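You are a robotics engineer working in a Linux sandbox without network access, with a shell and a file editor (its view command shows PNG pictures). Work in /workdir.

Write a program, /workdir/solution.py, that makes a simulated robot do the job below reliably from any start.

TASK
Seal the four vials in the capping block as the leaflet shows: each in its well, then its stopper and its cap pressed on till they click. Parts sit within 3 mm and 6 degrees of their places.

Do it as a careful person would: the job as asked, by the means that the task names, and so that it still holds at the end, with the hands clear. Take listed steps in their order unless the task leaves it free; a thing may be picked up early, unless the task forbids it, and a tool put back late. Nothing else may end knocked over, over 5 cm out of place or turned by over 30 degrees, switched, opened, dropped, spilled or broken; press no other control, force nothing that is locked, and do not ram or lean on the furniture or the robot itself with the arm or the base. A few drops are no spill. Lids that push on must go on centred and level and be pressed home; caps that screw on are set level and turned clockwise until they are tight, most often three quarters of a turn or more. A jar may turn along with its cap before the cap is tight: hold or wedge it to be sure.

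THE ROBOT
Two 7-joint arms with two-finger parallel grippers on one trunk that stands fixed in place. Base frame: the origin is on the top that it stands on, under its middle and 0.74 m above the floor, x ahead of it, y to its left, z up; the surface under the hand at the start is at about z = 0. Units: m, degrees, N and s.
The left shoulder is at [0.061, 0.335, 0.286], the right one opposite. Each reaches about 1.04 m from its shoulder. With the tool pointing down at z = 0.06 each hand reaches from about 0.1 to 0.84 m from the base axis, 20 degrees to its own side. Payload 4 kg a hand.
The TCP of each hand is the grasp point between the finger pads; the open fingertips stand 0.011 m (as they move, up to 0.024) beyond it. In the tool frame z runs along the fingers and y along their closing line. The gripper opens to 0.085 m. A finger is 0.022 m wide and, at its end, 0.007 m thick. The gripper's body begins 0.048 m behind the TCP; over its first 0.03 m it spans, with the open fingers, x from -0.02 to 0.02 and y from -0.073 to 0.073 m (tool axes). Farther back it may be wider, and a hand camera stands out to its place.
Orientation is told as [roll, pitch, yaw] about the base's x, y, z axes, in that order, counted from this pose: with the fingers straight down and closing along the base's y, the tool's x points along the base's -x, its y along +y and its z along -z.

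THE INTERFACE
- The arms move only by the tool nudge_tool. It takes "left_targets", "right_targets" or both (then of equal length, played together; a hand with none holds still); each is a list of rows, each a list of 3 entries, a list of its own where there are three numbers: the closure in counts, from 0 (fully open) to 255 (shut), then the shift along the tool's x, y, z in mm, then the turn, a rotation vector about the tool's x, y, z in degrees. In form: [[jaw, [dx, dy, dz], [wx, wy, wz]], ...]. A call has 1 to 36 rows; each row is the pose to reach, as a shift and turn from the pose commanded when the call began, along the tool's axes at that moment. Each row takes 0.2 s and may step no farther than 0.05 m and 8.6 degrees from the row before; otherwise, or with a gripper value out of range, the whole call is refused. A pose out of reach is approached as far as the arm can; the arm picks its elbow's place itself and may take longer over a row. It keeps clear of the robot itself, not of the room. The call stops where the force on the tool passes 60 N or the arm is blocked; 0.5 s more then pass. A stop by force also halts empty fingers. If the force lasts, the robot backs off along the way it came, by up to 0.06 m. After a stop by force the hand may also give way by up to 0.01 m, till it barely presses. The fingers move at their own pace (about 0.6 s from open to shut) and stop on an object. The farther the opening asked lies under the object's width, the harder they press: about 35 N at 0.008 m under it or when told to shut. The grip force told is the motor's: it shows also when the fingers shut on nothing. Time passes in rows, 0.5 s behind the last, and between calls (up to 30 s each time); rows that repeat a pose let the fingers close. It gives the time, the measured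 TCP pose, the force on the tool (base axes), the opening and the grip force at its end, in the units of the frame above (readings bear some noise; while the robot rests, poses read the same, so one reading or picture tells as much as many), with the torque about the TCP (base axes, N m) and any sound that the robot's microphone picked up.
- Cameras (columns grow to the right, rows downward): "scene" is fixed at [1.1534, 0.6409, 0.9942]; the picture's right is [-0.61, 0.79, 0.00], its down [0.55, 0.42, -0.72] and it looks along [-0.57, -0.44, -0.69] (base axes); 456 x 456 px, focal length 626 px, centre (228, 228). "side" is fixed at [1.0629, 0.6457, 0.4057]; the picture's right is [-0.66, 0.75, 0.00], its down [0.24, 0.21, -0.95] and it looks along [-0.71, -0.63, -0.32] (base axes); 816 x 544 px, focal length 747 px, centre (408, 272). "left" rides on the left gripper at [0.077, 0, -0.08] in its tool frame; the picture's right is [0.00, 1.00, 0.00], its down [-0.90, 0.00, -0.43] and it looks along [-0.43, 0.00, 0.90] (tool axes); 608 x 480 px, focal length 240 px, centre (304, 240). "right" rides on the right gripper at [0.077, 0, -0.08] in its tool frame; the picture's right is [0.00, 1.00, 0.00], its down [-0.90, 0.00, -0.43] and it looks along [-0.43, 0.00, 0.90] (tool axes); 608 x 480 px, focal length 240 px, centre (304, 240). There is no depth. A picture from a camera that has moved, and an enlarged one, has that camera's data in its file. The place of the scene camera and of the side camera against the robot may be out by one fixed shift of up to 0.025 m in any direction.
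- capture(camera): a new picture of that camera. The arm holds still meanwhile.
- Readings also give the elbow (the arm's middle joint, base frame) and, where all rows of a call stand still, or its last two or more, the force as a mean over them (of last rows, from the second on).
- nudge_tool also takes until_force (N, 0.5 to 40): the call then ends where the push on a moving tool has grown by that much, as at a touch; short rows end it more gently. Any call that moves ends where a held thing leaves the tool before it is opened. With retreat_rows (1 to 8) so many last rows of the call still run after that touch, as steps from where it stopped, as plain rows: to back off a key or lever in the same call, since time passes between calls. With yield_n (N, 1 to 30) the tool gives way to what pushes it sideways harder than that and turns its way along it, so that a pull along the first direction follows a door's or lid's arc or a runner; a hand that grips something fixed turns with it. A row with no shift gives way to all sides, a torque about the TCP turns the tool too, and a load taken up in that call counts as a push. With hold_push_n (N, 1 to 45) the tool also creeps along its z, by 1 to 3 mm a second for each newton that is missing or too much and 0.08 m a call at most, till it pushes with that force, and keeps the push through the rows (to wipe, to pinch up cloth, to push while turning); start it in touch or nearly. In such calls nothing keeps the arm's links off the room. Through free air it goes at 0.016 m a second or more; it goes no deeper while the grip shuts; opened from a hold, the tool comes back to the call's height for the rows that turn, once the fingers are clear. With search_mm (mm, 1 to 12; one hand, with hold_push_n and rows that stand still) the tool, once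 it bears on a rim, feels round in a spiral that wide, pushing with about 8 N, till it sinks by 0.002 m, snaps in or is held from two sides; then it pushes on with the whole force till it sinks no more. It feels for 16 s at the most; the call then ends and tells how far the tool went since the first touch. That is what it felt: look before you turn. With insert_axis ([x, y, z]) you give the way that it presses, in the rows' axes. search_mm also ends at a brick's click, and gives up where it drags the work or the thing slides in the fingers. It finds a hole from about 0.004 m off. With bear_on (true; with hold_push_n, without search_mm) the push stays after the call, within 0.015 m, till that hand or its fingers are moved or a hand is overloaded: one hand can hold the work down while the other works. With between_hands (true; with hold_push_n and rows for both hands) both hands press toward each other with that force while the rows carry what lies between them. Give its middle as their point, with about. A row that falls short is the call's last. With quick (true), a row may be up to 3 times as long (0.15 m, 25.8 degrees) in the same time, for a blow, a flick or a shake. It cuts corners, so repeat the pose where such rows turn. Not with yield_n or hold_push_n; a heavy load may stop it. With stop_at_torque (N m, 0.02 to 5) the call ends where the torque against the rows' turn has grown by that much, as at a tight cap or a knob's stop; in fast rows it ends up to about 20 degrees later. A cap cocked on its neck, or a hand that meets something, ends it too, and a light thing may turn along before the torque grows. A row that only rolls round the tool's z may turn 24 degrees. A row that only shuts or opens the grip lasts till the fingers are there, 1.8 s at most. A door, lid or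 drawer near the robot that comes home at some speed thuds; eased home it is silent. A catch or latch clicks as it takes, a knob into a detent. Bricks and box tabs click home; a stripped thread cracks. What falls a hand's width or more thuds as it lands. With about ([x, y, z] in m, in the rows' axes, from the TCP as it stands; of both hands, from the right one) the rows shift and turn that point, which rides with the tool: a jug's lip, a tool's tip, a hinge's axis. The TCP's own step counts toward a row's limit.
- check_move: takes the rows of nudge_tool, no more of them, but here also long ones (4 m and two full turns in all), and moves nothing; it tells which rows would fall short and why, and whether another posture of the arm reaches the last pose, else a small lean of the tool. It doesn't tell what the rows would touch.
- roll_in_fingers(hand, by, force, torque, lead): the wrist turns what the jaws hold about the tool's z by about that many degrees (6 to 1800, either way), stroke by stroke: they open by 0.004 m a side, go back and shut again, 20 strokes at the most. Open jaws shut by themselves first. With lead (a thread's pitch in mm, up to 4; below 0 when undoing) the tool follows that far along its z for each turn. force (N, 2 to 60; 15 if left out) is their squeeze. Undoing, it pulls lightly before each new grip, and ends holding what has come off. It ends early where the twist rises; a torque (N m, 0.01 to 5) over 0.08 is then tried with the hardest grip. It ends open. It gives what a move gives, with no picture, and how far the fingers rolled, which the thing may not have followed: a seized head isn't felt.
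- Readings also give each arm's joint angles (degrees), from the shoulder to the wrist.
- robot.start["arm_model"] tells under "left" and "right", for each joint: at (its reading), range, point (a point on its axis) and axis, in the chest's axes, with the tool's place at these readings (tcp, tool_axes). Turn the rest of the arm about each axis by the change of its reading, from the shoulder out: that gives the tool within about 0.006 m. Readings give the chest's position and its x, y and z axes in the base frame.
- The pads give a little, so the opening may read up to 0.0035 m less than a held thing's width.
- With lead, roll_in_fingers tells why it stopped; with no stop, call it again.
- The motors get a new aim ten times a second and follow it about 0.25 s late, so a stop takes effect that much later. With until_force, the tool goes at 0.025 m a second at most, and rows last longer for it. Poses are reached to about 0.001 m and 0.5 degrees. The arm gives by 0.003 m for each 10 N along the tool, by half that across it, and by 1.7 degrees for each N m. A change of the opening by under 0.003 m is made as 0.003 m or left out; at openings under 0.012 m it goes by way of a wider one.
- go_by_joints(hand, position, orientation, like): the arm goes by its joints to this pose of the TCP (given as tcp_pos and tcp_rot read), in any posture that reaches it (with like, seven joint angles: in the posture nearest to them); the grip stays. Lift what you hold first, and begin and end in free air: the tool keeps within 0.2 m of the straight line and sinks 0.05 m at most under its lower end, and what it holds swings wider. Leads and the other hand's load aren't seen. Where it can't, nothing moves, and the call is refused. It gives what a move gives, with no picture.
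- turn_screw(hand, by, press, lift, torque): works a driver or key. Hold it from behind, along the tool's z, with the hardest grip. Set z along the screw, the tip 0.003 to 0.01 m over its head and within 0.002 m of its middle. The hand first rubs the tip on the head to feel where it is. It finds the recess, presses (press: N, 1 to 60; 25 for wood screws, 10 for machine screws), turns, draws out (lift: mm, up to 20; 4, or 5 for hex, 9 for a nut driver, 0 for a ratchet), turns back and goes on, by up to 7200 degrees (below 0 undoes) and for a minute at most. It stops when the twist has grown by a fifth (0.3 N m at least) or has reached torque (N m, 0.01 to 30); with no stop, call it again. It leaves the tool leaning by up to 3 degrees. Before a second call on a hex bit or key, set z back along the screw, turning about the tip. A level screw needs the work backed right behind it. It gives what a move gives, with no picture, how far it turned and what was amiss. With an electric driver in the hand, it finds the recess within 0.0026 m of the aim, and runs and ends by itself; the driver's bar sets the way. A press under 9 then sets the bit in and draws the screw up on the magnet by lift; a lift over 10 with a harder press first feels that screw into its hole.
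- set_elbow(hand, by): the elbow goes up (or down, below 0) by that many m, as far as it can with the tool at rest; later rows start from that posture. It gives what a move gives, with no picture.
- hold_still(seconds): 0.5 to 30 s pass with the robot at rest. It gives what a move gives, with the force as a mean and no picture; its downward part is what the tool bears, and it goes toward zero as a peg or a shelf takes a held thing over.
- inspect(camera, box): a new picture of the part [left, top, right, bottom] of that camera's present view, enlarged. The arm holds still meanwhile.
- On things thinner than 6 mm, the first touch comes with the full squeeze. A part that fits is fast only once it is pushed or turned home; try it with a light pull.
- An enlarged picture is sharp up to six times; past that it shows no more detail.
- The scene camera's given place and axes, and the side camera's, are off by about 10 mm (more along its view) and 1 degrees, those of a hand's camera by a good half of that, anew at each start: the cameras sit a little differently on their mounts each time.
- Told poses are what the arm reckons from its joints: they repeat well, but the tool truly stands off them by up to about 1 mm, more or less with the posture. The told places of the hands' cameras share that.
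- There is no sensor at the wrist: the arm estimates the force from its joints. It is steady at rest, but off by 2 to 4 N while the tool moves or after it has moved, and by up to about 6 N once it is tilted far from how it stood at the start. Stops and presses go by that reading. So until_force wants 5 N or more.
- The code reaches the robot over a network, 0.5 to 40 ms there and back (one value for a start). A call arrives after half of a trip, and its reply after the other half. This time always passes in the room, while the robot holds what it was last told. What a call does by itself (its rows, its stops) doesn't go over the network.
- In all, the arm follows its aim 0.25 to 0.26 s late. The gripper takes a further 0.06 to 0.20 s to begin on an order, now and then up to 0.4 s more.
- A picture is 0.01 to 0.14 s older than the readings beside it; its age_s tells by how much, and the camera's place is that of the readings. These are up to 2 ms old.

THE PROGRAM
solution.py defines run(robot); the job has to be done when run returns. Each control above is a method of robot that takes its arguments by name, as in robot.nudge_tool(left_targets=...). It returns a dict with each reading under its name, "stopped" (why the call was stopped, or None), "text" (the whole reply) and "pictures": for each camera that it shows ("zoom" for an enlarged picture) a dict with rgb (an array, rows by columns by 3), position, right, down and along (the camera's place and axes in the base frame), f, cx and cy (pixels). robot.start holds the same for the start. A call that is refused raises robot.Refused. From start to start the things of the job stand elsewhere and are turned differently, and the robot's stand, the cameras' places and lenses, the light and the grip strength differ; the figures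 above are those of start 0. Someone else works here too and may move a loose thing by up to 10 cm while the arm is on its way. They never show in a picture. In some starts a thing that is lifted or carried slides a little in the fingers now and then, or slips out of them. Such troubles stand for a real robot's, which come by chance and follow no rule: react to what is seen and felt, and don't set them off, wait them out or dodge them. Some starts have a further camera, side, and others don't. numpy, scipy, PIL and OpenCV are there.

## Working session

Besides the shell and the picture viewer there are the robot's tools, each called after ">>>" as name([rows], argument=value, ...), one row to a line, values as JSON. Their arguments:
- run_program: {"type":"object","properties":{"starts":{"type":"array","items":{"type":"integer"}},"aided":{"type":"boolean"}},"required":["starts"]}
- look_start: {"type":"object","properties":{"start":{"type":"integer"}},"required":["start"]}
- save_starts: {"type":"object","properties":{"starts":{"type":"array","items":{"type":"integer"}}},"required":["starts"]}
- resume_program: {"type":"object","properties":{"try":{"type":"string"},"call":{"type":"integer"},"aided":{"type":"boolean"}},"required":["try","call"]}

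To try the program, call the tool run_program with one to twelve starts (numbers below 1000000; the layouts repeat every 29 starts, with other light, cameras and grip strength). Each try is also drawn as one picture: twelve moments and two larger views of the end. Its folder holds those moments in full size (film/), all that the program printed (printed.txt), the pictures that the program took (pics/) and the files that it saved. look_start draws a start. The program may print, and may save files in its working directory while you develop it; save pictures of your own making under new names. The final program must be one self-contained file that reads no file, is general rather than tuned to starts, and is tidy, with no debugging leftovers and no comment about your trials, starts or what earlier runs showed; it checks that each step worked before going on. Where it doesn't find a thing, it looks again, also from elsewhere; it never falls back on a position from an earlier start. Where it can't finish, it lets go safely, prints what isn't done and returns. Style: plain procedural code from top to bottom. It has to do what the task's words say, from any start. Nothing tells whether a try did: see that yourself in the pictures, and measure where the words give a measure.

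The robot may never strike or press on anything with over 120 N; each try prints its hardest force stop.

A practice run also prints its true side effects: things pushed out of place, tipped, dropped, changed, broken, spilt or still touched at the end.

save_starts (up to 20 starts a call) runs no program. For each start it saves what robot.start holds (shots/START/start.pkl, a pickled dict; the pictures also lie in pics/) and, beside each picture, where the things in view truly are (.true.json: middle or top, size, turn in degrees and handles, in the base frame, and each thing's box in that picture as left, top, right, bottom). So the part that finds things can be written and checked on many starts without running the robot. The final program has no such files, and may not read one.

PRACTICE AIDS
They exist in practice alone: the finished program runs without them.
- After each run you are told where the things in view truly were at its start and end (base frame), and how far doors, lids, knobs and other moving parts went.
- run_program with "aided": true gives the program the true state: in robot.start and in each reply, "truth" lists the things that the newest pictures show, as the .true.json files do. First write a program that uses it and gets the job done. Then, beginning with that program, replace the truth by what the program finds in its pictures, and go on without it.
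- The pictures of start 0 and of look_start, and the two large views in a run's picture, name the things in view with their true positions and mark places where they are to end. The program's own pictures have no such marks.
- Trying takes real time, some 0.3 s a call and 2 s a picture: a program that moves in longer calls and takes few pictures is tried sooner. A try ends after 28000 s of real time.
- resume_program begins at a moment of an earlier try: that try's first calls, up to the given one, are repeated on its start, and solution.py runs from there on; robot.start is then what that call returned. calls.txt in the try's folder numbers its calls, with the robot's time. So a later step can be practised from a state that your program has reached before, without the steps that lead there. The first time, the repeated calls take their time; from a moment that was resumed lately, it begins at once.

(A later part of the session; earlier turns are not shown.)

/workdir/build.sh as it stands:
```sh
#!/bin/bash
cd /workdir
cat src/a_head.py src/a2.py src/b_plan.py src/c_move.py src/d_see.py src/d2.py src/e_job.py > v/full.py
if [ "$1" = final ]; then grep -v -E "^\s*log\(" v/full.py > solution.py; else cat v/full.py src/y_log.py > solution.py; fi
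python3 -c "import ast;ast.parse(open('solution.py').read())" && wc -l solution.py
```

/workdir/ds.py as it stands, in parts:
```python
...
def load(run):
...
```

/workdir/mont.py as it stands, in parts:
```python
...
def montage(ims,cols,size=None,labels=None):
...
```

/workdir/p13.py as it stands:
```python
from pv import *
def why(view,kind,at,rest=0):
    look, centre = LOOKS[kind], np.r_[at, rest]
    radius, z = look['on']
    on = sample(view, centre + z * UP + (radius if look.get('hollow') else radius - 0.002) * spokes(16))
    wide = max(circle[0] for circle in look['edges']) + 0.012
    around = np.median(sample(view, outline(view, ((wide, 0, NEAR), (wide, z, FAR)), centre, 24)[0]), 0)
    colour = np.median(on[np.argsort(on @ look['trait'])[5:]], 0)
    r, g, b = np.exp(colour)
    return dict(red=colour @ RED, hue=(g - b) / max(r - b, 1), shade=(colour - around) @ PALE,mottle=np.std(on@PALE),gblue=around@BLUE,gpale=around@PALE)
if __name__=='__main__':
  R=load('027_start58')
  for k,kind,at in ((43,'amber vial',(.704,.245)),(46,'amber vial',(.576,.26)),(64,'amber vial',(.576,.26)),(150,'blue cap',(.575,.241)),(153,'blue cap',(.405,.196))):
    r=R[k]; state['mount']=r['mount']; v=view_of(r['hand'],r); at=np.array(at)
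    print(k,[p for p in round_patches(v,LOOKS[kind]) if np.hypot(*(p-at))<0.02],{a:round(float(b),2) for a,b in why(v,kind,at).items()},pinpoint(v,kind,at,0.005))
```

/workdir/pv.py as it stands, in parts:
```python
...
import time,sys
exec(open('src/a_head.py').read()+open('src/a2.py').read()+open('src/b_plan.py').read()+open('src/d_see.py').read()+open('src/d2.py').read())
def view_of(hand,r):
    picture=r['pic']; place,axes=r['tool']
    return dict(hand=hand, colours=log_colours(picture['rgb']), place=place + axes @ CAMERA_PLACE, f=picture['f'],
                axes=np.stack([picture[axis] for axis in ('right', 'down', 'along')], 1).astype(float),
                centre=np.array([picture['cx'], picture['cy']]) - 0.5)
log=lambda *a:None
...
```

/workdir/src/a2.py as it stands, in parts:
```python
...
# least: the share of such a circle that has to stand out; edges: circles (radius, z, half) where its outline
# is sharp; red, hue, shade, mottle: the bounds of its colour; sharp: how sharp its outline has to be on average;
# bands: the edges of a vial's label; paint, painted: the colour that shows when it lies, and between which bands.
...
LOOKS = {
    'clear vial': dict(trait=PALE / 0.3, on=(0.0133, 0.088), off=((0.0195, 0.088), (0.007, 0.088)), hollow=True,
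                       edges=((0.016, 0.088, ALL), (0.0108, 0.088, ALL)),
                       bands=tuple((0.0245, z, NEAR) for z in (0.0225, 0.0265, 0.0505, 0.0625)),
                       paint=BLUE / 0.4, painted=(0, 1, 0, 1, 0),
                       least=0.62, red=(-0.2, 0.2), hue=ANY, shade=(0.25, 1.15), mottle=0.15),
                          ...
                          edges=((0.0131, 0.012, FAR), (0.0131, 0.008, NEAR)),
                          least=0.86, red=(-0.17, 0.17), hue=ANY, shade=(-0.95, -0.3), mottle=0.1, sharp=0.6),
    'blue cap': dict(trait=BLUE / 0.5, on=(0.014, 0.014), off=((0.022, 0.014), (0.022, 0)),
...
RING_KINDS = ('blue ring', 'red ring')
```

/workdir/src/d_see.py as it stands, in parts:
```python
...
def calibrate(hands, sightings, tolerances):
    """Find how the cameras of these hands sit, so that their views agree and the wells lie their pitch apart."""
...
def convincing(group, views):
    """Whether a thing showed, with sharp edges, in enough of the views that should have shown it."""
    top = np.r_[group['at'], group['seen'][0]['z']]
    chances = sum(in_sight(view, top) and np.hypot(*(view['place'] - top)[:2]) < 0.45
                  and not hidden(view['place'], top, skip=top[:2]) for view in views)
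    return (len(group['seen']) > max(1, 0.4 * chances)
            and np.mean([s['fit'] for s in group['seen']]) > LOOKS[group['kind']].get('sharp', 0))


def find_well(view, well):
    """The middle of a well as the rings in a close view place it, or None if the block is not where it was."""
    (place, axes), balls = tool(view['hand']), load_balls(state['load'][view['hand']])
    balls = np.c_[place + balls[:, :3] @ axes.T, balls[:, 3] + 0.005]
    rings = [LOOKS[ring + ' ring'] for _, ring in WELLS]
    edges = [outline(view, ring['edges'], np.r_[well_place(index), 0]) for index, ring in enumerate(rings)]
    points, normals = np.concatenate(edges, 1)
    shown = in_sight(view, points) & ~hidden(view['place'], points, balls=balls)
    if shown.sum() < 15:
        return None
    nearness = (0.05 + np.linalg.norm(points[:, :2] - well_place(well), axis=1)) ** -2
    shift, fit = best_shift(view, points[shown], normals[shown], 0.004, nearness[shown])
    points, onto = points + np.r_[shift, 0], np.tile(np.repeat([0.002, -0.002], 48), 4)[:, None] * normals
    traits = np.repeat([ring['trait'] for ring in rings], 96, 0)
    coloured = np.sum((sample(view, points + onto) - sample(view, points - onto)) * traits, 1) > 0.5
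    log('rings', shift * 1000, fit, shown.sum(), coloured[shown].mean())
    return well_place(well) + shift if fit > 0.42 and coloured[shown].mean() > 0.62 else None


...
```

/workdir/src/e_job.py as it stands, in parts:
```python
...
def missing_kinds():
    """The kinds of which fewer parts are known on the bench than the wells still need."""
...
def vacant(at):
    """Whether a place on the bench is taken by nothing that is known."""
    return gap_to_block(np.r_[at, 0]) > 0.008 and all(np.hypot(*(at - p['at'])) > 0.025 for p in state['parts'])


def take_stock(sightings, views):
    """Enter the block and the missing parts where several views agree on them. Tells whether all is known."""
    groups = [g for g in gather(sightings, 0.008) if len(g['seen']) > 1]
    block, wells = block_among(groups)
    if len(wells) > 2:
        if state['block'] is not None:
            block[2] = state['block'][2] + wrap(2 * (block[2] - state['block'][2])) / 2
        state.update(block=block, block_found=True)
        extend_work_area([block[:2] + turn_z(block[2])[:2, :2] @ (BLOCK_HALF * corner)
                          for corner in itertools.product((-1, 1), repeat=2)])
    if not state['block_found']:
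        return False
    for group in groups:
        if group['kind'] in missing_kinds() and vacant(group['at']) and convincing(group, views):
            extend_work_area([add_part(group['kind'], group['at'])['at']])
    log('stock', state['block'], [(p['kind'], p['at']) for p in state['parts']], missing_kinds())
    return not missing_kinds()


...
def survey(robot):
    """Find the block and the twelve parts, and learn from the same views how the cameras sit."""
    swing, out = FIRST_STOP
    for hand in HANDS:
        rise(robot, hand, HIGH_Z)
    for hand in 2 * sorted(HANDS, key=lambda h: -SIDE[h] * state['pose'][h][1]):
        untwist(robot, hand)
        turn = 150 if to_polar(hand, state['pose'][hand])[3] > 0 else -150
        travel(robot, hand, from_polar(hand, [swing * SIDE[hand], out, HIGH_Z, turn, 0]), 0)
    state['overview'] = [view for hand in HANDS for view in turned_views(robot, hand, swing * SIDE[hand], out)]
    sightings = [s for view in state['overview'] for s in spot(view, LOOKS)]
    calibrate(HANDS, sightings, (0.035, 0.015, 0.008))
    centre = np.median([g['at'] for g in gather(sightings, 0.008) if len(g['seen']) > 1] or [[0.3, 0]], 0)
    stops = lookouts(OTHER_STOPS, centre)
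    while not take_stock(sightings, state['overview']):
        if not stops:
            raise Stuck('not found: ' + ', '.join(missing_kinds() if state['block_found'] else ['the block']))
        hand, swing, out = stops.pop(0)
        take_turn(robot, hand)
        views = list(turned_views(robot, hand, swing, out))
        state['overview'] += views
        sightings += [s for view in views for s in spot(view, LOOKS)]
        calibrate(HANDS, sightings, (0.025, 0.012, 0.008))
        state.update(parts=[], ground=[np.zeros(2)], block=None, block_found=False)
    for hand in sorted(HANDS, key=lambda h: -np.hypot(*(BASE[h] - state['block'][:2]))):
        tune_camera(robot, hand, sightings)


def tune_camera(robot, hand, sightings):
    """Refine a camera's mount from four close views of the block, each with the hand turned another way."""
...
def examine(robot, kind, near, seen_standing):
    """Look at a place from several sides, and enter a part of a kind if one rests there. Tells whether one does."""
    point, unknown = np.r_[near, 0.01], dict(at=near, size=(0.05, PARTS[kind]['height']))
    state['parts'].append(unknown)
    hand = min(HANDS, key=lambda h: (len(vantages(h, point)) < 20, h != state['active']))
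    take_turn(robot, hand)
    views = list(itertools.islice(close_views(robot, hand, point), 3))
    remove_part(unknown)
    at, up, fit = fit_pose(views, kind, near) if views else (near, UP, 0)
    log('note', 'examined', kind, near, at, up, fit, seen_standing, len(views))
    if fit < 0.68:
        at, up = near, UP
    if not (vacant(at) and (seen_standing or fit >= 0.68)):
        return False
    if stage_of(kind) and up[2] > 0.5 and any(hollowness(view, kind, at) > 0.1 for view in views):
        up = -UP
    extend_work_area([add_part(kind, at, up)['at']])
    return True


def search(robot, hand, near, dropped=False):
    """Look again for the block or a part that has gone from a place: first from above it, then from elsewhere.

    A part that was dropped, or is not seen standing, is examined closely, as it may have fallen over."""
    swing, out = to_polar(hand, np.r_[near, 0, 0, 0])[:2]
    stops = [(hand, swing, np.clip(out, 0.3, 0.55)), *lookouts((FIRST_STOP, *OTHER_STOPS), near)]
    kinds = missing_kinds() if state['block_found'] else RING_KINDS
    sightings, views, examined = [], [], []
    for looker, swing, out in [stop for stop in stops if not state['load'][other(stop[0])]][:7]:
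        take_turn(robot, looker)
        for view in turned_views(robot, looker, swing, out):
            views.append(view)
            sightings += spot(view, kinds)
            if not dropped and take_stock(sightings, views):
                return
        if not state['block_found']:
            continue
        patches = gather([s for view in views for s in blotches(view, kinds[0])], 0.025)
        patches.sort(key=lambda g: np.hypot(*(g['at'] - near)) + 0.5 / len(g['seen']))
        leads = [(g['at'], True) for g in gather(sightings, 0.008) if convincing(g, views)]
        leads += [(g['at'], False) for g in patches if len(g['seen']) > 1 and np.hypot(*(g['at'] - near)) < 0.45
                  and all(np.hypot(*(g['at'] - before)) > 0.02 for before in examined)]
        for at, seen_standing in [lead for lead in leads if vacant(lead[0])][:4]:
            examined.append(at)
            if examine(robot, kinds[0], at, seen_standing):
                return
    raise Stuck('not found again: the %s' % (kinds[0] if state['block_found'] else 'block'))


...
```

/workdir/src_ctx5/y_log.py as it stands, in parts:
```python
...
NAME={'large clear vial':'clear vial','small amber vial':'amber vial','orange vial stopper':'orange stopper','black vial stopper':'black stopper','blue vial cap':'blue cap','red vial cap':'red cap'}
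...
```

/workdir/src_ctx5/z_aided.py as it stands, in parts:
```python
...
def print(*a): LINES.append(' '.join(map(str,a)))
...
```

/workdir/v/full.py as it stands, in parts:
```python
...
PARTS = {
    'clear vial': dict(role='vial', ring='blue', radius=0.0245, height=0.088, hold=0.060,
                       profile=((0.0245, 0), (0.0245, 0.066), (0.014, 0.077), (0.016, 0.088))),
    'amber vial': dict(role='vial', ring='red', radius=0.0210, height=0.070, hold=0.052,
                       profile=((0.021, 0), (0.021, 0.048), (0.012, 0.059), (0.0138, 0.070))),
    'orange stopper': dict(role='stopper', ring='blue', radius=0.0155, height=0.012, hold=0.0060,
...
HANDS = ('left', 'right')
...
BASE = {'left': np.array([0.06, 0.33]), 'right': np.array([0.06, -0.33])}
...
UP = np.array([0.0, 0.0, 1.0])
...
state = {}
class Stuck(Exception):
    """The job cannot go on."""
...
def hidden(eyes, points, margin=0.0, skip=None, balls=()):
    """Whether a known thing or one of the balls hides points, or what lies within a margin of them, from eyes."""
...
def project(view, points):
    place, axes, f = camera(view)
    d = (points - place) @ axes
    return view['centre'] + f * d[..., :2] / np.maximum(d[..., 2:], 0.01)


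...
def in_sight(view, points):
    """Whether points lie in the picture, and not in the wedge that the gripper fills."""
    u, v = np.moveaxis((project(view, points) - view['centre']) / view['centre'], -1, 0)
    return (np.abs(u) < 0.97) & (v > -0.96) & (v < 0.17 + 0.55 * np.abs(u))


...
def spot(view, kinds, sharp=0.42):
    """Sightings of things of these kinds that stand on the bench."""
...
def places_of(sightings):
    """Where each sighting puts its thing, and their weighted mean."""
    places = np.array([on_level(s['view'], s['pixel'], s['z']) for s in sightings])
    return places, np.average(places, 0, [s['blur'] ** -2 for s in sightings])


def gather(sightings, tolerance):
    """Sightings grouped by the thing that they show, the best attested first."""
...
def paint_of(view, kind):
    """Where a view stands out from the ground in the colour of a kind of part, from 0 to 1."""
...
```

View /workdir/v/c.png

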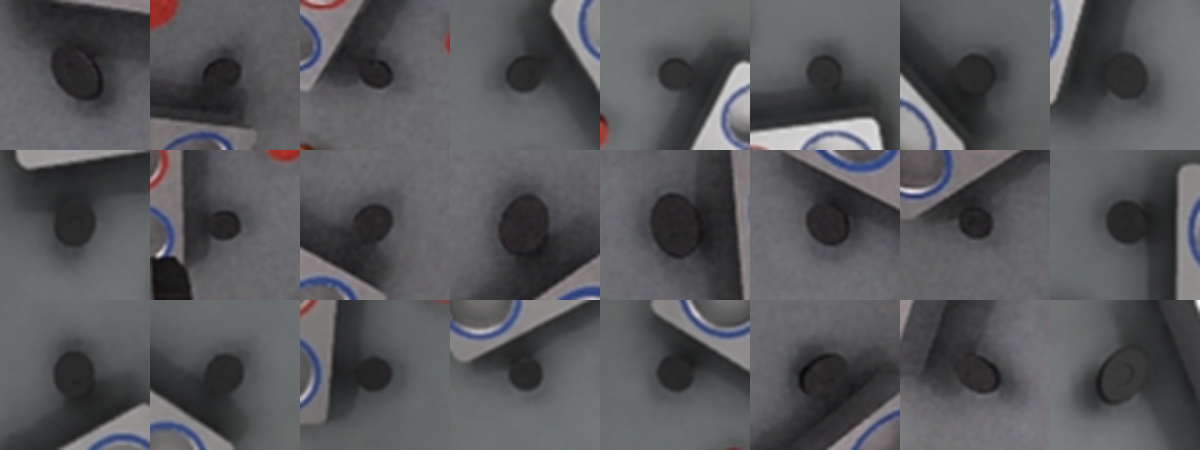

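```bash
cd /workdir && cat > p23.py <<'E'
from pv import *
from multiprocessing import Pool
LOOKS['black stopper']['least']=0.62
def one(run):
    try: R=load(run)
    except Exception as e: return []
    L=open('runs/%s/log.txt'%run).read().split('\n')
    first=next((i for i,l in enumerate(L) if 'MOUNT' in l),len(L)); last=max(i for i in range(first) if 'STOCK' in L[i])
    n=min(sum('shot' in l for l in L[:last]),len(R)-1); state['mount']=R[n]['mount']
    V=[view_of(r['hand'],r) for r in R[:n]]
    T=[(NAME[t['name']],np.array(t['centre'][:2])) for r in R[:n] for t in r['truth'] or [] if t['name'] in NAME]
    if not T: return []
    S=[s for v in V for s in spot(v,['black stopper'])]; out=[]
    for g in gather(S,0.008):
        if len(g['seen'])<2: continue
        true=any(k==g['kind'] and np.hypot(*(a-g['at']))<0.015 for k,a in T)
        P=np.r_[g['at'],PARTS[g['kind']]['height']]
        ins=sum(bool(in_sight(v,P)) and np.hypot(*(v['place'][:2]-g['at']))<0.45 for v in V)
        fit=sorted([round(float(s['fit']),2) for s in g['seen']])[::-1]
        spread=float(np.median(np.linalg.norm(places_of(g['seen'])[0]-g['at'],axis=1))*1000)
        out.append((true,run,len(g['seen']),ins,round(float(np.mean(fit)),2),fit[:3],round(spread,1),g['at'].round(2)))
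    return out
if __name__=='__main__':
    O=[o for x in Pool(2).map(one,[r[5:] for r in sorted(glob.glob('runs/02[126789]_*')+glob.glob('runs/030*'))]) for o in x]
    print(len(O),'false:'); [print('  ',*o[1:]) for o in O if not o[0]]
    print('weak true:'); [print('  ',*o[1:]) for o in O if o[0] and (o[2]<3 or o[2]<0.7*o[3] or o[4]<0.63)]
E
time python3 p23.py
```

```text
201 false:
   021_start29 2 8 0.55 [0.57, 0.53] 2.9 [ 0.51 -0.04]
   021_start33 3 8 0.48 [0.5, 0.49, 0.44] 2.5 [0.19 0.18]
   021_start33 3 14 0.56 [0.58, 0.57, 0.54] 2.5 [ 0.28 -0.32]
   021_start33 2 15 0.65 [0.79, 0.51] 3.3 [ 0.27 -0.35]
   021_start33 2 15 0.57 [0.59, 0.55] 2.0 [ 0.27 -0.33]
   021_start33 2 6 0.48 [0.49, 0.48] 2.3 [0.19 0.22]
   021_start33 2 5 0.57 [0.65, 0.49] 3.1 [-0.07 -0.26]
   021_start33 2 10 0.47 [0.47, 0.47] 3.4 [-0.01 -0.54]
   022_start36 3 10 0.64 [0.8, 0.58, 0.54] 2.2 [0.26 0.12]
   022_start38 2 6 0.47 [0.48, 0.47] 3.9 [0.14 0.28]
   022_start44 4 6 0.47 [0.49, 0.49, 0.47] 2.4 [0.19 0.22]
   022_start44 3 8 0.46 [0.47, 0.47, 0.44] 3.4 [0.19 0.18]
   022_start44 2 10 0.44 [0.46, 0.42] 3.7 [0.2  0.16]
   022_start44 2 12 0.54 [0.55, 0.53] 2.4 [ 0.38 -0.35]
   022_start48 2 6 0.65 [0.74, 0.55] 2.3 [0.32 0.34]
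   022_start48 2 6 0.54 [0.55, 0.52] 2.3 [0.31 0.34]
   022_start48 2 4 0.55 [0.58, 0.53] 2.4 [0.18 0.43]
   022_start49 2 8 0.56 [0.57, 0.56] 2.1 [ 0.16 -0.04]
   022_start54 2 12 0.53 [0.53, 0.52] 1.4 [ 0.2  -0.18]
   022_start54 2 6 0.46 [0.49, 0.43] 1.0 [0.19 0.22]
   022_start54 2 6 0.47 [0.47, 0.47] 2.2 [0.2  0.28]
   022_start57 2 9 0.6 [0.73, 0.47] 2.3 [0.33 0.13]
   026_start46 2 12 0.65 [0.78, 0.52] 1.0 [0.44 0.26]
   026_start46 2 12 0.52 [0.52, 0.51] 3.9 [0.43 0.26]
   026_start46 2 5 0.53 [0.56, 0.49] 1.2 [0.79 0.02]
   026_start46 2 11 0.51 [0.52, 0.49] 4.0 [ 0.41 -0.21]
   026_start58 2 8 0.52 [0.52, 0.52] 2.8 [ 0.51 -0.03]
   027_start46 4 12 0.5 [0.54, 0.5, 0.5] 4.2 [0.43 0.26]
   027_start46 3 12 0.6 [0.78, 0.52, 0.51] 2.3 [0.44 0.26]
   027_start46 3 5 0.52 [0.56, 0.5, 0.5] 2.7 [0.79 0.02]
   028_start15 3 12 0.57 [0.58, 0.58, 0.56] 2.8 [ 0.38 -0.35]
   028_start15 2 11 0.59 [0.6, 0.59] 2.4 [ 0.39 -0.35]
   028_start46 2 12 0.65 [0.78, 0.51] 1.2 [0.44 0.26]
   028_start46 2 5 0.52 [0.55, 0.49] 1.8 [0.79 0.02]
   028_start46 2 12 0.51 [0.53, 0.48] 3.6 [0.43 0.26]
   028_start48 2 6 0.65 [0.74, 0.55] 2.1 [0.32 0.34]
   028_start48 2 6 0.52 [0.52, 0.51] 2.5 [0.31 0.34]
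   028_start54 2 8 0.49 [0.5, 0.49] 2.5 [0.48 0.19]
   028_start54 2 12 0.52 [0.52, 0.51] 1.5 [ 0.2  -0.18]
   028_start54 2 6 0.46 [0.47, 0.46] 2.2 [0.2  0.28]
   028_start58 2 1 0.48 [0.53, 0.43] 3.4 [ 0.79 -0.17]
   029_start62 2 15 0.55 [0.59, 0.52] 1.9 [ 0.27 -0.33]
   029_start62 2 12 0.54 [0.54, 0.53] 1.3 [ 0.29 -0.32]
   029_start62 2 14 0.58 [0.59, 0.58] 4.0 [ 0.27 -0.32]
   029_start62 2 9 0.46 [0.46, 0.46] 3.4 [-0.02 -0.61]
   029_start63 3 6 0.59 [0.78, 0.52, 0.46] 4.2 [0.42 0.26]
   029_start63 2 6 0.68 [0.79, 0.56] 1.8 [0.42 0.27]
   029_start63 2 6 0.67 [0.79, 0.54] 1.1 [0.24 0.25]
   029_start63 2 6 0.66 [0.77, 0.55] 1.4 [0.25 0.27]
   029_start65 2 10 0.63 [0.74, 0.52] 0.1 [0.27 0.12]
   029_start65 2 10 0.56 [0.56, 0.56] 1.9 [0.27 0.11]
   029_start65 2 1 0.47 [0.48, 0.47] 3.7 [0.48 0.61]
   029_start66 2 10 0.58 [0.59, 0.57] 2.8 [0.27 0.08]
   029_start66 2 5 0.59 [0.6, 0.58] 3.6 [0.11 0.25]
   029_start66 2 4 0.47 [0.51, 0.44] 2.5 [0.48 0.5 ]
   029_start67 2 6 0.54 [0.56, 0.51] 2.4 [0.14 0.29]
   029_start72 4 8 0.59 [0.63, 0.58, 0.58] 4.4 [0.22 0.4 ]
   029_start72 2 8 0.53 [0.56, 0.49] 3.2 [0.4 0.4]
   029_start72 2 8 0.58 [0.58, 0.58] 2.4 [0.39 0.41]
   029_start76 2 9 0.52 [0.53, 0.51] 0.9 [0.31 0.13]
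   029_start76 2 6 0.53 [0.55, 0.51] 2.5 [0.21 0.29]
   029_start76 2 10 0.45 [0.46, 0.43] 1.7 [0.26 0.14]
   029_start78 2 10 0.46 [0.49, 0.44] 2.9 [ 0.28 -0.31]
   029_start83 3 23 0.61 [0.72, 0.56, 0.56] 2.3 [ 0.35 -0.26]
   029_start83 3 16 0.49 [0.49, 0.49, 0.49] 5.3 [ 0.51 -0.38]
   029_start83 3 26 0.51 [0.54, 0.51, 0.49] 4.2 [0.48 0.2 ]
   029_start83 3 27 0.45 [0.49, 0.43, 0.42] 2.6 [0.22 0.04]
   029_start83 3 19 0.47 [0.48, 0.46, 0.46] 4.0 [ 0.21 -0.46]
   029_start83 2 24 0.66 [0.77, 0.55] 3.3 [ 0.21 -0.19]
   029_start83 2 24 0.43 [0.45, 0.42] 3.0 [0.2  0.19]
   029_start83 2 23 0.51 [0.51, 0.5] 3.7 [ 0.37 -0.26]
   029_start83 2 22 0.45 [0.46, 0.44] 3.1 [0.28 0.24]
   029_start83 2 26 0.54 [0.54, 0.53] 3.8 [0.48 0.21]
   029_start83 2 15 0.56 [0.56, 0.55] 3.9 [ 0.55 -0.35]
   029_start83 2 21 0.43 [0.43, 0.43] 2.6 [ 0.21 -0.4 ]
   029_start86 2 3 0.42 [0.43, 0.42] 0.4 [0.39 0.6 ]
   029_start86 2 6 0.44 [0.46, 0.42] 2.5 [0.15 0.23]
   030_start100 2 6 0.51 [0.51, 0.5] 2.0 [0.29 0.31]
   030_start103 2 8 0.54 [0.56, 0.51] 1.6 [0.58 0.06]
   030_start108 2 6 0.57 [0.58, 0.56] 3.2 [0.15 0.21]
   030_start108 2 6 0.51 [0.52, 0.49] 3.9 [0.39 0.32]
   030_start108 2 6 0.53 [0.55, 0.5] 0.9 [0.14 0.2 ]
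   030_start108 2 0 0.42 [0.43, 0.42] 2.1 [0.2  0.68]
   030_start109 6 27 0.59 [0.79, 0.59, 0.57] 5.2 [0.35 0.21]
   030_start109 5 28 0.46 [0.5, 0.48, 0.46] 2.6 [0.25 0.1 ]
   030_start109 3 9 0.49 [0.54, 0.48, 0.46] 3.2 [0.48 0.59]
   030_start109 3 20 0.58 [0.62, 0.56, 0.55] 2.3 [0.05 0.22]
   030_start109 2 20 0.54 [0.57, 0.51] 0.9 [0.06 0.21]
   030_start109 2 27 0.53 [0.57, 0.5] 2.1 [0.34 0.21]
   030_start109 2 27 0.48 [0.51, 0.46] 1.5 [0.33 0.21]
   030_start109 2 27 0.53 [0.54, 0.52] 1.2 [ 0.51 -0.12]
   030_start109 2 26 0.54 [0.54, 0.54] 1.1 [ 0.54 -0.03]
   030_start109 2 12 0.46 [0.47, 0.46] 3.8 [0.71 0.21]
   030_start109 2 19 0.55 [0.6, 0.5] 2.6 [0.04 0.25]
   030_start111 2 1 0.44 [0.46, 0.42] 2.2 [ 0.78 -0.17]
   030_start113 2 0 0.42 [0.42, 0.42] 2.6 [0.2  0.68]
   030_start83 2 11 0.55 [0.57, 0.53] 1.7 [ 0.2  -0.18]
   030_start97 2 6 0.56 [0.57, 0.56] 3.2 [0.22 0.23]
   030_start97 2 10 0.42 [0.43, 0.42] 2.8 [0.24 0.11]
   030_start97 2 4 0.51 [0.55, 0.46] 0.9 [0.71 0.24]
   030_start98 3 8 0.44 [0.44, 0.44, 0.43] 4.0 [ 0.23 -0.01]
   030_start98 2 11 0.56 [0.59, 0.54] 3.6 [0.32 0.03]
   030_start98 2 10 0.43 [0.44, 0.42] 3.4 [ 0.24 -0.04]
   030_start98 2 4 0.48 [0.51, 0.46] 2.5 [0.48 0.5 ]
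   030_start99 2 9 0.54 [0.54, 0.53] 3.4 [ 0.2  -0.02]
   030_start99 2 4 0.54 [0.54, 0.53] 3.2 [0.19 0.4 ]
weak true:
   022_start54 2 4 0.73 [0.76, 0.7] 1.2 [-0.03 -0.33]
   028_start54 5 8 0.71 [0.76, 0.73, 0.71] 0.8 [-0.03 -0.33]
   029_start72 2 3 0.76 [0.78, 0.73] 0.8 [-0.05  0.41]
   029_start83 5 15 0.7 [0.72, 0.72, 0.71] 4.4 [-0.03 -0.32]
   029_start83 3 14 0.63 [0.66, 0.63, 0.61] 4.5 [ 0.17 -0.71]
   029_start83 3 14 0.69 [0.73, 0.69, 0.64] 2.2 [ 0.16 -0.72]
   029_start83 2 13 0.68 [0.68, 0.67] 1.6 [ 0.17 -0.73]
   029_start83 2 12 0.67 [0.69, 0.64] 2.1 [ 0.18 -0.73]
   029_start83 2 15 0.66 [0.69, 0.63] 2.5 [-0.04 -0.32]
   029_start83 2 16 0.62 [0.62, 0.62] 1.5 [-0.04 -0.33]
   029_start83 2 14 0.68 [0.72, 0.63] 3.0 [ 0.17 -0.71]
   029_start83 2 12 0.69 [0.71, 0.66] 2.4 [ 0.18 -0.72]
   030_start109 26 28 0.61 [0.76, 0.69, 0.69] 0.7 [ 0.27 -0.13]
   030_start83 2 4 0.68 [0.71, 0.65] 1.6 [-0.03 -0.32]
real	0m48.897s
user	1m30.347s
sys	0m4.099s
```

```bash
cd /workdir && python3 - <<'E'
s=open('src/a2.py').read()
s=s.replace("least=0.86, red=(-0.17, 0.17)","least=0.66, red=(-0.17, 0.17)").replace("sharp: how sharp its outline has to be on average;","sharp: how sharp its outline has to be if few views show it;")
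open('src/a2.py','w').write(s)
s=open('src/d_see.py').read()
old=s[s.index("    return (len(group['seen']) > max(1, 0.4 * chances)"):s.index("def find_well")]
s=s.replace(old,'''    fits = sorted(s['fit'] for s in group['seen'])
    return len(fits) > max(1, 0.4 * chances) and (len(fits) > 4 or fits[-2] > LOOKS[group['kind']].get('sharp', 0))


''').replace('"""Whether a thing showed, with sharp edges, in enough of the views that should have shown it."""','"""Whether a thing showed in enough of the views that should have shown it, and either often or sharply."""')
open('src/d_see.py','w').write(s)
E
cat > p24.py <<'E'
from pv import *
from multiprocessing import Pool
def one(run):
    try: R=load(run)
    except Exception as e: return []
    L=open('runs/%s/log.txt'%run).read().split('\n')
    first=next((i for i,l in enumerate(L) if 'MOUNT' in l),len(L)); last=max(i for i in range(first) if 'STOCK' in L[i])
    n=min(sum('shot' in l for l in L[:last]),len(R)-1)
    V=[view_of(r['hand'],r) for r in R[:n]]
    T={}
    for r in R[:n]:
        for t in r['truth'] or []:
            if t['name'] in NAME: T[NAME[t['name']],tuple(np.round(t['centre'][:2],2))]=np.array(t['centre'][:2])
    if not T: return []
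    state['mount']={h:np.zeros(7) for h in HANDS}
    S=[s for v in V for s in spot(v,LOOKS)]; calibrate(HANDS,S,(0.035,0.015,0.008))
    if n>12: S=[s for v in V for s in spot(v,LOOKS)]; calibrate(HANDS,S,(0.025,0.012,0.008))
    state.update(parts=[],ground=[np.zeros(2)],block=None,block_found=False,done=[0]*4,load=dict.fromkeys(HANDS))
    ok=take_stock(S,V); out=[]
    if not ok: out.append((run,'MISSING',missing_kinds()))
    G=gather(S,0.008)
    for (k,_),a in T.items():
        P=np.r_[a,PARTS[k]['height']]
        ch=sum(bool(in_sight(v,P)) and np.hypot(*(v['place'][:2]-a))<0.45 and not hidden(v['place'],P,skip=a) for v in V)
        c=max([len(g['seen']) for g in G if g['kind']==k and np.hypot(*(g['at']-a))<0.015],default=0)
        if c<0.62*ch or c<3: out.append((run,'weak',k,a.round(2),c,ch))
    for g in G:
        if g['kind'] in PARTS and len(g['seen'])>1 and convincing(g,V) and not any(k==g['kind'] and np.hypot(*(a-g['at']))<0.015 for (k,_),a in T.items()):
            out.append((run,'FALSE',g['kind'],g['at'].round(2),len(g['seen']),vacant(g['at'])))
    return out
if __name__=='__main__':
    for x in Pool(2).map(one,[r[5:] for a in sys.argv[1:] for r in sorted(glob.glob('runs/'+a+'*'))]):
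        for o in x: print(*o)
E
time python3 p24.py 021 022 028 029 030
```

```text
multiprocessing.pool.RemoteTraceback: 
"""
Traceback (most recent call last):
  File "/workdir/p24.py", line 19, in one
    ok=take_stock(S,V); out=[]
       ^^^^^^^^^^
NameError: name 'take_stock' is not defined
"""

The above exception was the direct cause of the following exception:

Traceback (most recent call last):
  File "/workdir/p24.py", line 32, in <module>
    for x in Pool(2).map(one,[r[5:] for a in sys.argv[1:] for r in sorted(glob.glob('runs/'+a+'*'))]):
             ~~~~~~~~~~~^^^^^^^^^^^^^^^^^^^^^^^^^^^^^^^^^^^^^^^^^^^^^^^^^^^^^^^^^^^^^^^^^^^^^^^^^^^^^
NameError: name 'take_stock' is not defined

real	0m33.449s
user	1m5.133s
sys	0m0.716s
```

```bash
cd /workdir && sed -i "s#^from multiprocessing import Pool#from multiprocessing import Pool\nexec(open('src/e_job.py').read())#" p24.py && time python3 p24.py 021 022 028 029 030
```

```text
022_start54 MISSING ['black stopper']
022_start54 weak black stopper [-0.03 -0.32] 1 4
022_start54 FALSE amber vial [ 0.12 -0.08] 3 True
028_start15 FALSE amber vial [ 0.16 -0.07] 3 True
028_start58 weak clear vial [ 0.71 -0.04] 2 2
029_start61 weak black stopper [0.37 0.05] 7 12
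029_start72 weak black stopper [-0.05  0.41] 2 3
029_start76 weak blue cap [ 0.02 -0.14] 2 4
030_start109 FALSE black stopper [0.35 0.21] 5 False
030_start111 weak blue cap [0.43 0.03] 6 10
030_start83 weak black stopper [-0.03 -0.32] 2 4
030_start88 weak clear vial [0.73 0.02] 2 1
030_start99 weak red cap [-0.1   0.11] 2 0
real	3m38.726s
user	7m9.324s
sys	0m3.612s
```

```bash
cd /workdir && cat > p25.py <<'E'
from p13 import *
ims=[]
for run,kind,at in (('022_start54','amber vial',(0.12,-0.08)),('028_start15','amber vial',(0.16,-0.07)),('029_start61','black stopper',(0.37,0.05)),('030_start111','blue cap',(0.433,0.026))):
    R=load(run); at=np.array(at); state['mount']=R[-1]['mount']; n=0
    for k,r in enumerate(R[:14]):
        v=view_of(r['hand'],r); z=LOOKS[kind]['edges'][0][1]
        if in_sight(v,np.r_[at,z]) and n<10:
            S=[s for s in spot(v,[kind]) if np.hypot(*(places_of([s])[1]-at))<0.02]
            u=project(v,np.r_[at,z]).round().astype(int)
            im=cv2.resize(cv2.getRectSubPix(r['pic']['rgb'][...,::-1].copy(),(80,80),(float(u[0]),float(u[1]))),(150,150),interpolation=cv2.INTER_CUBIC)
            cv2.putText(im,'%d %s'%(k,['%.2f'%s['fit'] for s in S]),(2,12),0,0.4,(0,255,255))
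            ims.append(im); n+=1
    ims+=[np.zeros((150,150,3),np.uint8)]*(10-n)
cv2.imwrite('v/c.png',montage(ims,10,size=(150,150)))
E
python3 p25.py
```

```text
(no output)
```

View /workdir/v/c.png

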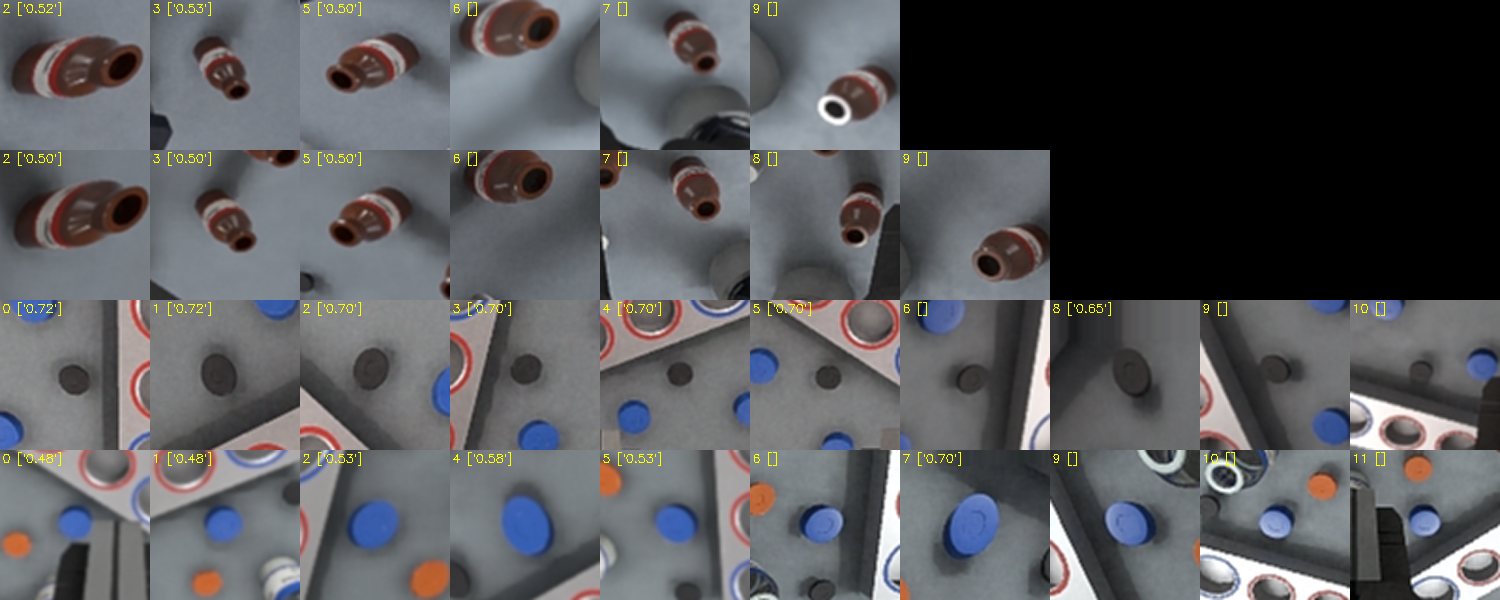

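```bash
cd /workdir && python3 - <<'E'
s=open('src/e_job.py').read()
def rep(a,b):
    global s
    assert s.count(a)==1,(s.count(a),a)
    s=s.replace(a,b)
rep('''    while not take_stock(sightings, state['overview']):
        if not stops:
            raise Stuck('not found: ' + ', '.join(missing_kinds() if state['block_found'] else ['the block']))
        hand, swing, out = stops.pop(0)
''','''    while not take_stock(sightings, state['overview']) and stops:
        hand, swing, out = stops.pop(0)
''')
rep('''    for hand in sorted(HANDS, key=lambda h: -np.hypot(*(BASE[h] - state['block'][:2]))):
        tune_camera(robot, hand, sightings)
''','''    if not state['block_found']:
        raise Stuck('not found: the block')
    for hand in sorted(HANDS, key=lambda h: -np.hypot(*(BASE[h] - state['block'][:2]))):
        tune_camera(robot, hand, sightings)
    while missing_kinds():
        search(robot, state['active'], state['block'][:2])
''')
rep('''    if fit < 0.68:
        at, up = near, UP
    if not (vacant(at) and (seen_standing or fit >= 0.68)):
        return False
''','''    if fit < 0.68:
        groups = gather([s for view in views for s in spot(view, [kind], 0.32)], 0.008)
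        places = [g['at'] for g in groups if len(g['seen']) > 1 and np.hypot(*(g['at'] - near)) < 0.04]
        if not (places or seen_standing):
            return False
        at, up = places[0] if places else near, UP
    if not vacant(at):
        return False
''')
rep('''    kinds = missing_kinds() if state['block_found'] else RING_KINDS
    sightings, views, examined = [], [], []
''','''    kinds = missing_kinds()[:1] if state['block_found'] else RING_KINDS
    sightings, views, examined, known = [], [], [], len(state['parts'])
''')
rep('''            if not dropped and take_stock(sightings, views):
                return
''','''            if not dropped and (take_stock(sightings, views) or len(state['parts']) > known):
                return
''')
rep('''raise Stuck('not found again: the %s' %''','''raise Stuck('not found: the %s' %''')
open('src/e_job.py','w').write(s)
E
./build.sh
```

```text
1645 solution.py
```

```bash
cd /workdir && cat >> solution.py <<'E'

_conv=convincing
def convincing(group, views):
    if state.get('surveyed') is None and group['kind'] in DRILL and any(p['kind']==group['kind'] for p in state['parts']): return False
    return _conv(group, views)
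DRILL=('black stopper','clear vial','red cap')
_survey=survey
def survey(robot):
    _survey(robot); state['surveyed']=True
    log('stock', state['block'], [(p['kind'], p['at']) for p in state['parts']], missing_kinds())
    raise Stuck('drill over')
OTHER_STOPS=OTHER_STOPS[:1]
E
```

```text
(no output)
```

>>> run_program(starts=[109,61,88], aided=true)

```text
start 109: the program ran to its end; ended at 564 s after 452 calls; force stops 0; side effects: none; picture: runs/031_start109/film.png
truly, at the start (base frame, m): vial capping block middle [0.2, -0.025, 0.013], turned -90.0 degrees; large clear vial middle [0.348, 0.201, 0.044], turned -126.0 degrees; small amber vial middle [0.246, 0.22, 0.035], turned -127.0 degrees; small amber vial middle [0.289, 0.12, 0.035], turned 59.0 degrees; large clear vial middle [0.067, 0.216, 0.044], turned 8.0 degrees; orange vial stopper middle [0.258, -0.258, 0.006], turned -138.0 degrees; blue vial cap middle [0.363, -0.224, 0.007], turned 51.0 degrees; black vial stopper middle [0.12, -0.008, 0.006], turned 47.0 degrees; red vial cap middle [0.318, -0.056, 0.007], turned 121.0 degrees; black vial stopper middle [0.273, -0.13, 0.006], turned -1.0 degrees; red vial cap middle [0.005, -0.1, 0.007], turned -116.0 degrees; orange vial stopper middle [0.086, 0.112, 0.006], turned -175.0 degrees; blue vial cap middle [0.194, -0.373, 0.007], turned -166.0 degrees; vial sealing leaflet middle [0.545, -0.074, 0.133], turned -98.0 degrees
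truly, at the end (base frame, m): vial capping block middle [0.2, -0.025, 0.013], turned -90.0 degrees; large clear vial middle [0.348, 0.201, 0.044], turned -126.0 degrees; small amber vial middle [0.246, 0.22, 0.035], turned -127.0 degrees; small amber vial middle [0.289, 0.12, 0.035], turned 59.0 degrees; large clear vial middle [0.067, 0.216, 0.044], turned 8.0 degrees; orange vial stopper middle [0.258, -0.258, 0.006], turned -138.0 degrees; blue vial cap middle [0.363, -0.224, 0.007], turned 51.0 degrees; black vial stopper middle [0.12, -0.008, 0.006], turned 47.0 degrees; red vial cap middle [0.318, -0.056, 0.007], turned 121.0 degrees; black vial stopper middle [0.273, -0.13, 0.006], turned -1.0 degrees; red vial cap middle [0.005, -0.1, 0.007], turned -116.0 degrees; orange vial stopper middle [0.086, 0.112, 0.006], turned -175.0 degrees; blue vial cap middle [0.194, -0.373, 0.007], turned -166.0 degrees; syrup pump leaflet middle [0.549, 0.595, 0.133], turned -90.0 degrees; brass pump nut middle [0.37, 0.635, 0.007], turned 180.0 degrees; brass pump nut middle [0.37, 0.575, 0.007], turned 180.0 degrees
Stopped: not found: the black stopper
Not done in well 1: vial, stopper, cap
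Not done in well 2: vial, stopper, cap
Not done in well 3: vial, stopper, cap
Not done in well 4: vial, stopper, cap

start 61: the program ran to its end; ended at 616 s after 515 calls; force stops 0; side effects: none; picture: runs/031_start61/film.png
truly, at the start (base frame, m): vial capping block middle [0.336, 0.13, 0.013], turned -179.0 degrees; large clear vial middle [0.584, 0.083, 0.044], turned 140.0 degrees; small amber vial middle [0.537, -0.022, 0.035], turned -61.0 degrees; small amber vial middle [0.621, 0.229, 0.035], turned -45.0 degrees; large clear vial middle [0.733, -0.041, 0.044], turned -15.0 degrees; orange vial stopper middle [0.156, 0.031, 0.006], turned 41.0 degrees; blue vial cap middle [0.433, -0.023, 0.007], turned 156.0 degrees; black vial stopper middle [0.374, 0.048, 0.006], turned 27.0 degrees; red vial cap middle [0.227, 0.262, 0.007], turned -64.0 degrees; black vial stopper middle [0.231, -0.081, 0.006], turned -172.0 degrees; red vial cap middle [0.055, 0.215, 0.007], turned 38.0 degrees; orange vial stopper middle [0.533, 0.255, 0.006], turned 7.0 degrees; blue vial cap middle [0.311, 0.015, 0.007], turned 102.0 degrees; vial sealing leaflet middle [0.419, -0.245, 0.133], turned -169.0 degrees; cracked brown pump rotor middle [0.815, -0.07, 0.018], turned -180.0 degrees
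truly, at the end (base frame, m): vial capping block middle [0.336, 0.13, 0.013], turned -179.0 degrees; large clear vial middle [0.584, 0.083, 0.044], turned 140.0 degrees; small amber vial middle [0.62, -0.056, 0.035], turned -63.0 degrees; small amber vial middle [0.621, 0.229, 0.035], turned -45.0 degrees; large clear vial middle [0.733, -0.041, 0.044], turned -15.0 degrees; orange vial stopper middle [0.156, 0.031, 0.006], turned 41.0 degrees; blue vial cap middle [0.433, -0.023, 0.007], turned 156.0 degrees; black vial stopper middle [0.374, 0.048, 0.006], turned 27.0 degrees; red vial cap middle [0.227, 0.262, 0.007], turned -64.0 degrees; black vial stopper middle [0.231, -0.081, 0.006], turned -172.0 degrees; red vial cap middle [0.055, 0.215, 0.007], turned 38.0 degrees; orange vial stopper middle [0.533, 0.255, 0.006], turned 7.0 degrees; blue vial cap middle [0.311, 0.015, 0.007], turned 102.0 degrees
Stopped: not found: the black stopper
Not done in well 1: vial, stopper, cap
Not done in well 2: vial, stopper, cap
Not done in well 3: vial, stopper, cap
Not done in well 4: vial, stopper, cap

start 88: the program ran to its end; ended at 226 s after 207 calls; force stops 0; side effects: none; picture: runs/031_start88/film.png
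truly, at the start (base frame, m): vial capping block middle [0.363, 0.098, 0.013], turned -178.0 degrees; large clear vial middle [0.627, 0.076, 0.044], turned 127.0 degrees; small amber vial middle [0.422, 0.199, 0.035], turned 82.0 degrees; small amber vial middle [0.746, 0.237, 0.035], turned 70.0 degrees; large clear vial middle [0.727, 0.021, 0.044], turned 11.0 degrees; orange vial stopper middle [0.337, 0.183, 0.006], turned 167.0 degrees; blue vial cap middle [0.402, -0.058, 0.007], turned -104.0 degrees; black vial stopper middle [0.495, -0.097, 0.006], turned -61.0 degrees; red vial cap middle [0.24, -0.042, 0.007], turned -108.0 degrees; black vial stopper middle [0.175, 0.126, 0.006], turned 19.0 degrees; red vial cap middle [0.138, -0.041, 0.007], turned 121.0 degrees; orange vial stopper middle [0.091, 0.118, 0.006], turned 128.0 degrees; blue vial cap middle [0.256, 0.203, 0.007], turned 160.0 degrees; vial sealing leaflet middle [0.427, -0.25, 0.133], turned 174.0 degrees; cracked brown pump rotor middle [0.815, -0.07, 0.018], turned -180.0 degrees; white pump rotor middle [0.83, 0.1, 0.018], turned -180.0 degrees
truly, at the end (base frame, m): vial capping block middle [0.363, 0.098, 0.013], turned -178.0 degrees; large clear vial middle [0.627, 0.076, 0.044], turned 127.0 degrees; small amber vial middle [0.422, 0.199, 0.035], turned 82.0 degrees; small amber vial middle [0.746, 0.237, 0.035], turned 70.0 degrees; large clear vial middle [0.727, 0.021, 0.044], turned 11.0 degrees; orange vial stopper middle [0.337, 0.183, 0.006], turned 167.0 degrees; blue vial cap middle [0.402, -0.058, 0.007], turned -104.0 degrees; black vial stopper middle [0.495, -0.097, 0.006], turned -61.0 degrees; red vial cap middle [0.24, -0.042, 0.007], turned -108.0 degrees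; black vial stopper middle [0.175, 0.126, 0.006], turned 19.0 degrees; red vial cap middle [0.138, -0.041, 0.007], turned 121.0 degrees; orange vial stopper middle [0.091, 0.118, 0.006], turned 128.0 degrees; blue vial cap middle [0.256, 0.203, 0.007], turned 160.0 degrees
Stopped: drill over
Not done in well 1: vial, stopper, cap
Not done in well 2: vial, stopper, cap
Not done in well 3: vial, stopper, cap
Not done in well 4: vial, stopper, cap
```

```bash
cd /workdir; for s in 109 61 88; do echo == $s; grep -E "NOTE|FITS" runs/031_start$s/log.txt | cut -c1-150 | sed 's/  */ /g' | grep NOTE | head -14; done
```

```text
== 109
 NOTE examined clear vial [0.064 0.222] [0.078 0.247] [-0.247 -0.969 0. ] 0.01 False 3
 NOTE examined black stopper [ 0.016 -0.1 ] [ 0.016 -0.105] [0. 0. 1.] 0.58 False 3
 NOTE examined black stopper [0.556 0.027] [0.583 0.03 ] [0. 0. 1.] 0.30 False 3
 NOTE examined black stopper [0.597 0.124] [0.571 0.083] [0. 0. 1.] 0.48 False 3
 NOTE examined black stopper [0.218 0.417] [0.224 0.427] [0. 0. 1.] 0.60 False 2
 NOTE examined black stopper [ 0.439 -0.1 ] [ 0.451 -0.048] [-0.988 0.154 0. ] 0.22 False 3
 NOTE examined black stopper [ 0.419 -0.232] [ 0.382 -0.23 ] [0. 0. 1.] 0.56 False 3
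 NOTE examined black stopper [ 0.429 -0.162] [ 0.435 -0.126] [ 1. -0.017 0. ] 0.18 False 3
 NOTE examined black stopper [0.456 0.02 ] [ 0.45 -0.014] [ 0.991 -0.135 0. ] 0.22 False 3
 NOTE examined black stopper [0.533 0.055] [0.564 0.038] [0. 0. 1.] 0.36 False 3
 NOTE examined black stopper [0.547 0.079] [0.527 0.039] [ 0.997 -0.079 0. ] 0.30 False 3
 NOTE examined black stopper [ 0.525 -0. ] [ 0.487 -0.03 ] [ 0.998 -0.056 0. ] 0.36 False 3
 NOTE examined black stopper [ 0.451 -0.011] [ 0.45 -0.009] [ 0.993 -0.119 0. ] 0.24 False 3
 NOTE examined black stopper [ 0.434 -0.129] [ 0.432 -0.144] [ 0.974 -0.227 0. ] 0.18 False 3
== 61
 NOTE examined clear vial [ 0.317 -0.241] [ 0.318 -0.212] [-0.11 0.994 0. ] 0.11 False 3
 NOTE examined clear vial [ 0.524 -0.212] [ 0.496 -0.215] [-0.735 0.678 0. ] 0.19 False 3
 NOTE examined clear vial [ 0.361 -0.26 ] [ 0.401 -0.294] [-0.302 -0.953 0. ] 0.04 False 3
 NOTE examined clear vial [ 0.219 -0.264] [ 0.229 -0.227] [-0.038 0.999 0. ] 0.09 False 3
 NOTE examined clear vial [ 0.754 -0.032] [ 0.71 -0.052] [-0.116 -0.993 0. ] 0.00 False 2
 NOTE examined black stopper [0.344 0.4 ] [0.342 0.405] [ 0.008 -1. 0. ] 0.27 False 3
 NOTE examined black stopper [ 0.236 -0.172] [ 0.217 -0.179] [ 0.257 -0.966 0. ] 0.15 False 3
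 NOTE examined black stopper [ 0.541 -0.114] [ 0.528 -0.078] [0. 0. 1.] 0.50 False 3
 NOTE examined black stopper [ 0.546 -0.206] [ 0.521 -0.204] [0. 0. 1.] 0.35 False 3
 NOTE examined black stopper [0.031 0.049] [0.01 0.023] [0. 0. 1.] 0.48 False 3
 NOTE examined black stopper [-0.006 0.052] [-0.006 0.052] [0. 0. 1.] 0 False 0
 NOTE examined black stopper [0.359 0.532] [0.34 0.527] [0.932 0.361 0. ] 0.00 False 2
 NOTE examined black stopper [ 0.272 -0.168] [ 0.31 -0.16] [ 0.165 -0.986 0. ] 0.19 False 3
 NOTE examined black stopper [ 0.54 -0.163] [ 0.534 -0.188] [-0.254 0.967 0. ] 0.44 False 3
== 88
 NOTE examined clear vial [0.745 0.021] [ 0.725 -0.003] [0. 0. 1.] 0.00 False 3
 NOTE examined black stopper [ 0.491 -0.097] [ 0.494 -0.097] [0. 0. 1.] 0.69 False 3
 NOTE examined red cap [ 0.139 -0.04 ] [ 0.137 -0.041] [0. 0. 1.] 0.96 False 3
```

```bash
cd /workdir && grep -n -B8 "NOTE examined clear" runs/031_start88/log.txt | grep -E "shot|FITS" ; cat > p26.py <<'E'
from pv import *
R=load('031_start88'); L=open('runs/031_start88/log.txt').read().split('\n')
i=next(i for i,l in enumerate(L) if 'examined clear' in l); n=sum('shot' in l for l in L[:i]); ims=[]
for r in R[n-3:n]:
    state['mount']=r['mount']; v=view_of(r['hand'],r); ims.append(r['pic']['rgb'][...,::-1].copy())
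for r in R[n-3:n]:
    v=view_of(r['hand'],r); ims.append(cv2.cvtColor(np.uint8(255*paint_of(v,'clear vial')),cv2.COLOR_GRAY2BGR))
cv2.imwrite('v/c.png',montage(ims,3,size=(500,395)))
E
python3 p26.py
```

```text
108-   shot 38
110-   shot 39
112-   shot 40
113-  FITS [0.00 0.00 0.00 0.00 0.00 0.00 0.00 0.00 0.00 0.00 0.00 0.00 0.00]
```

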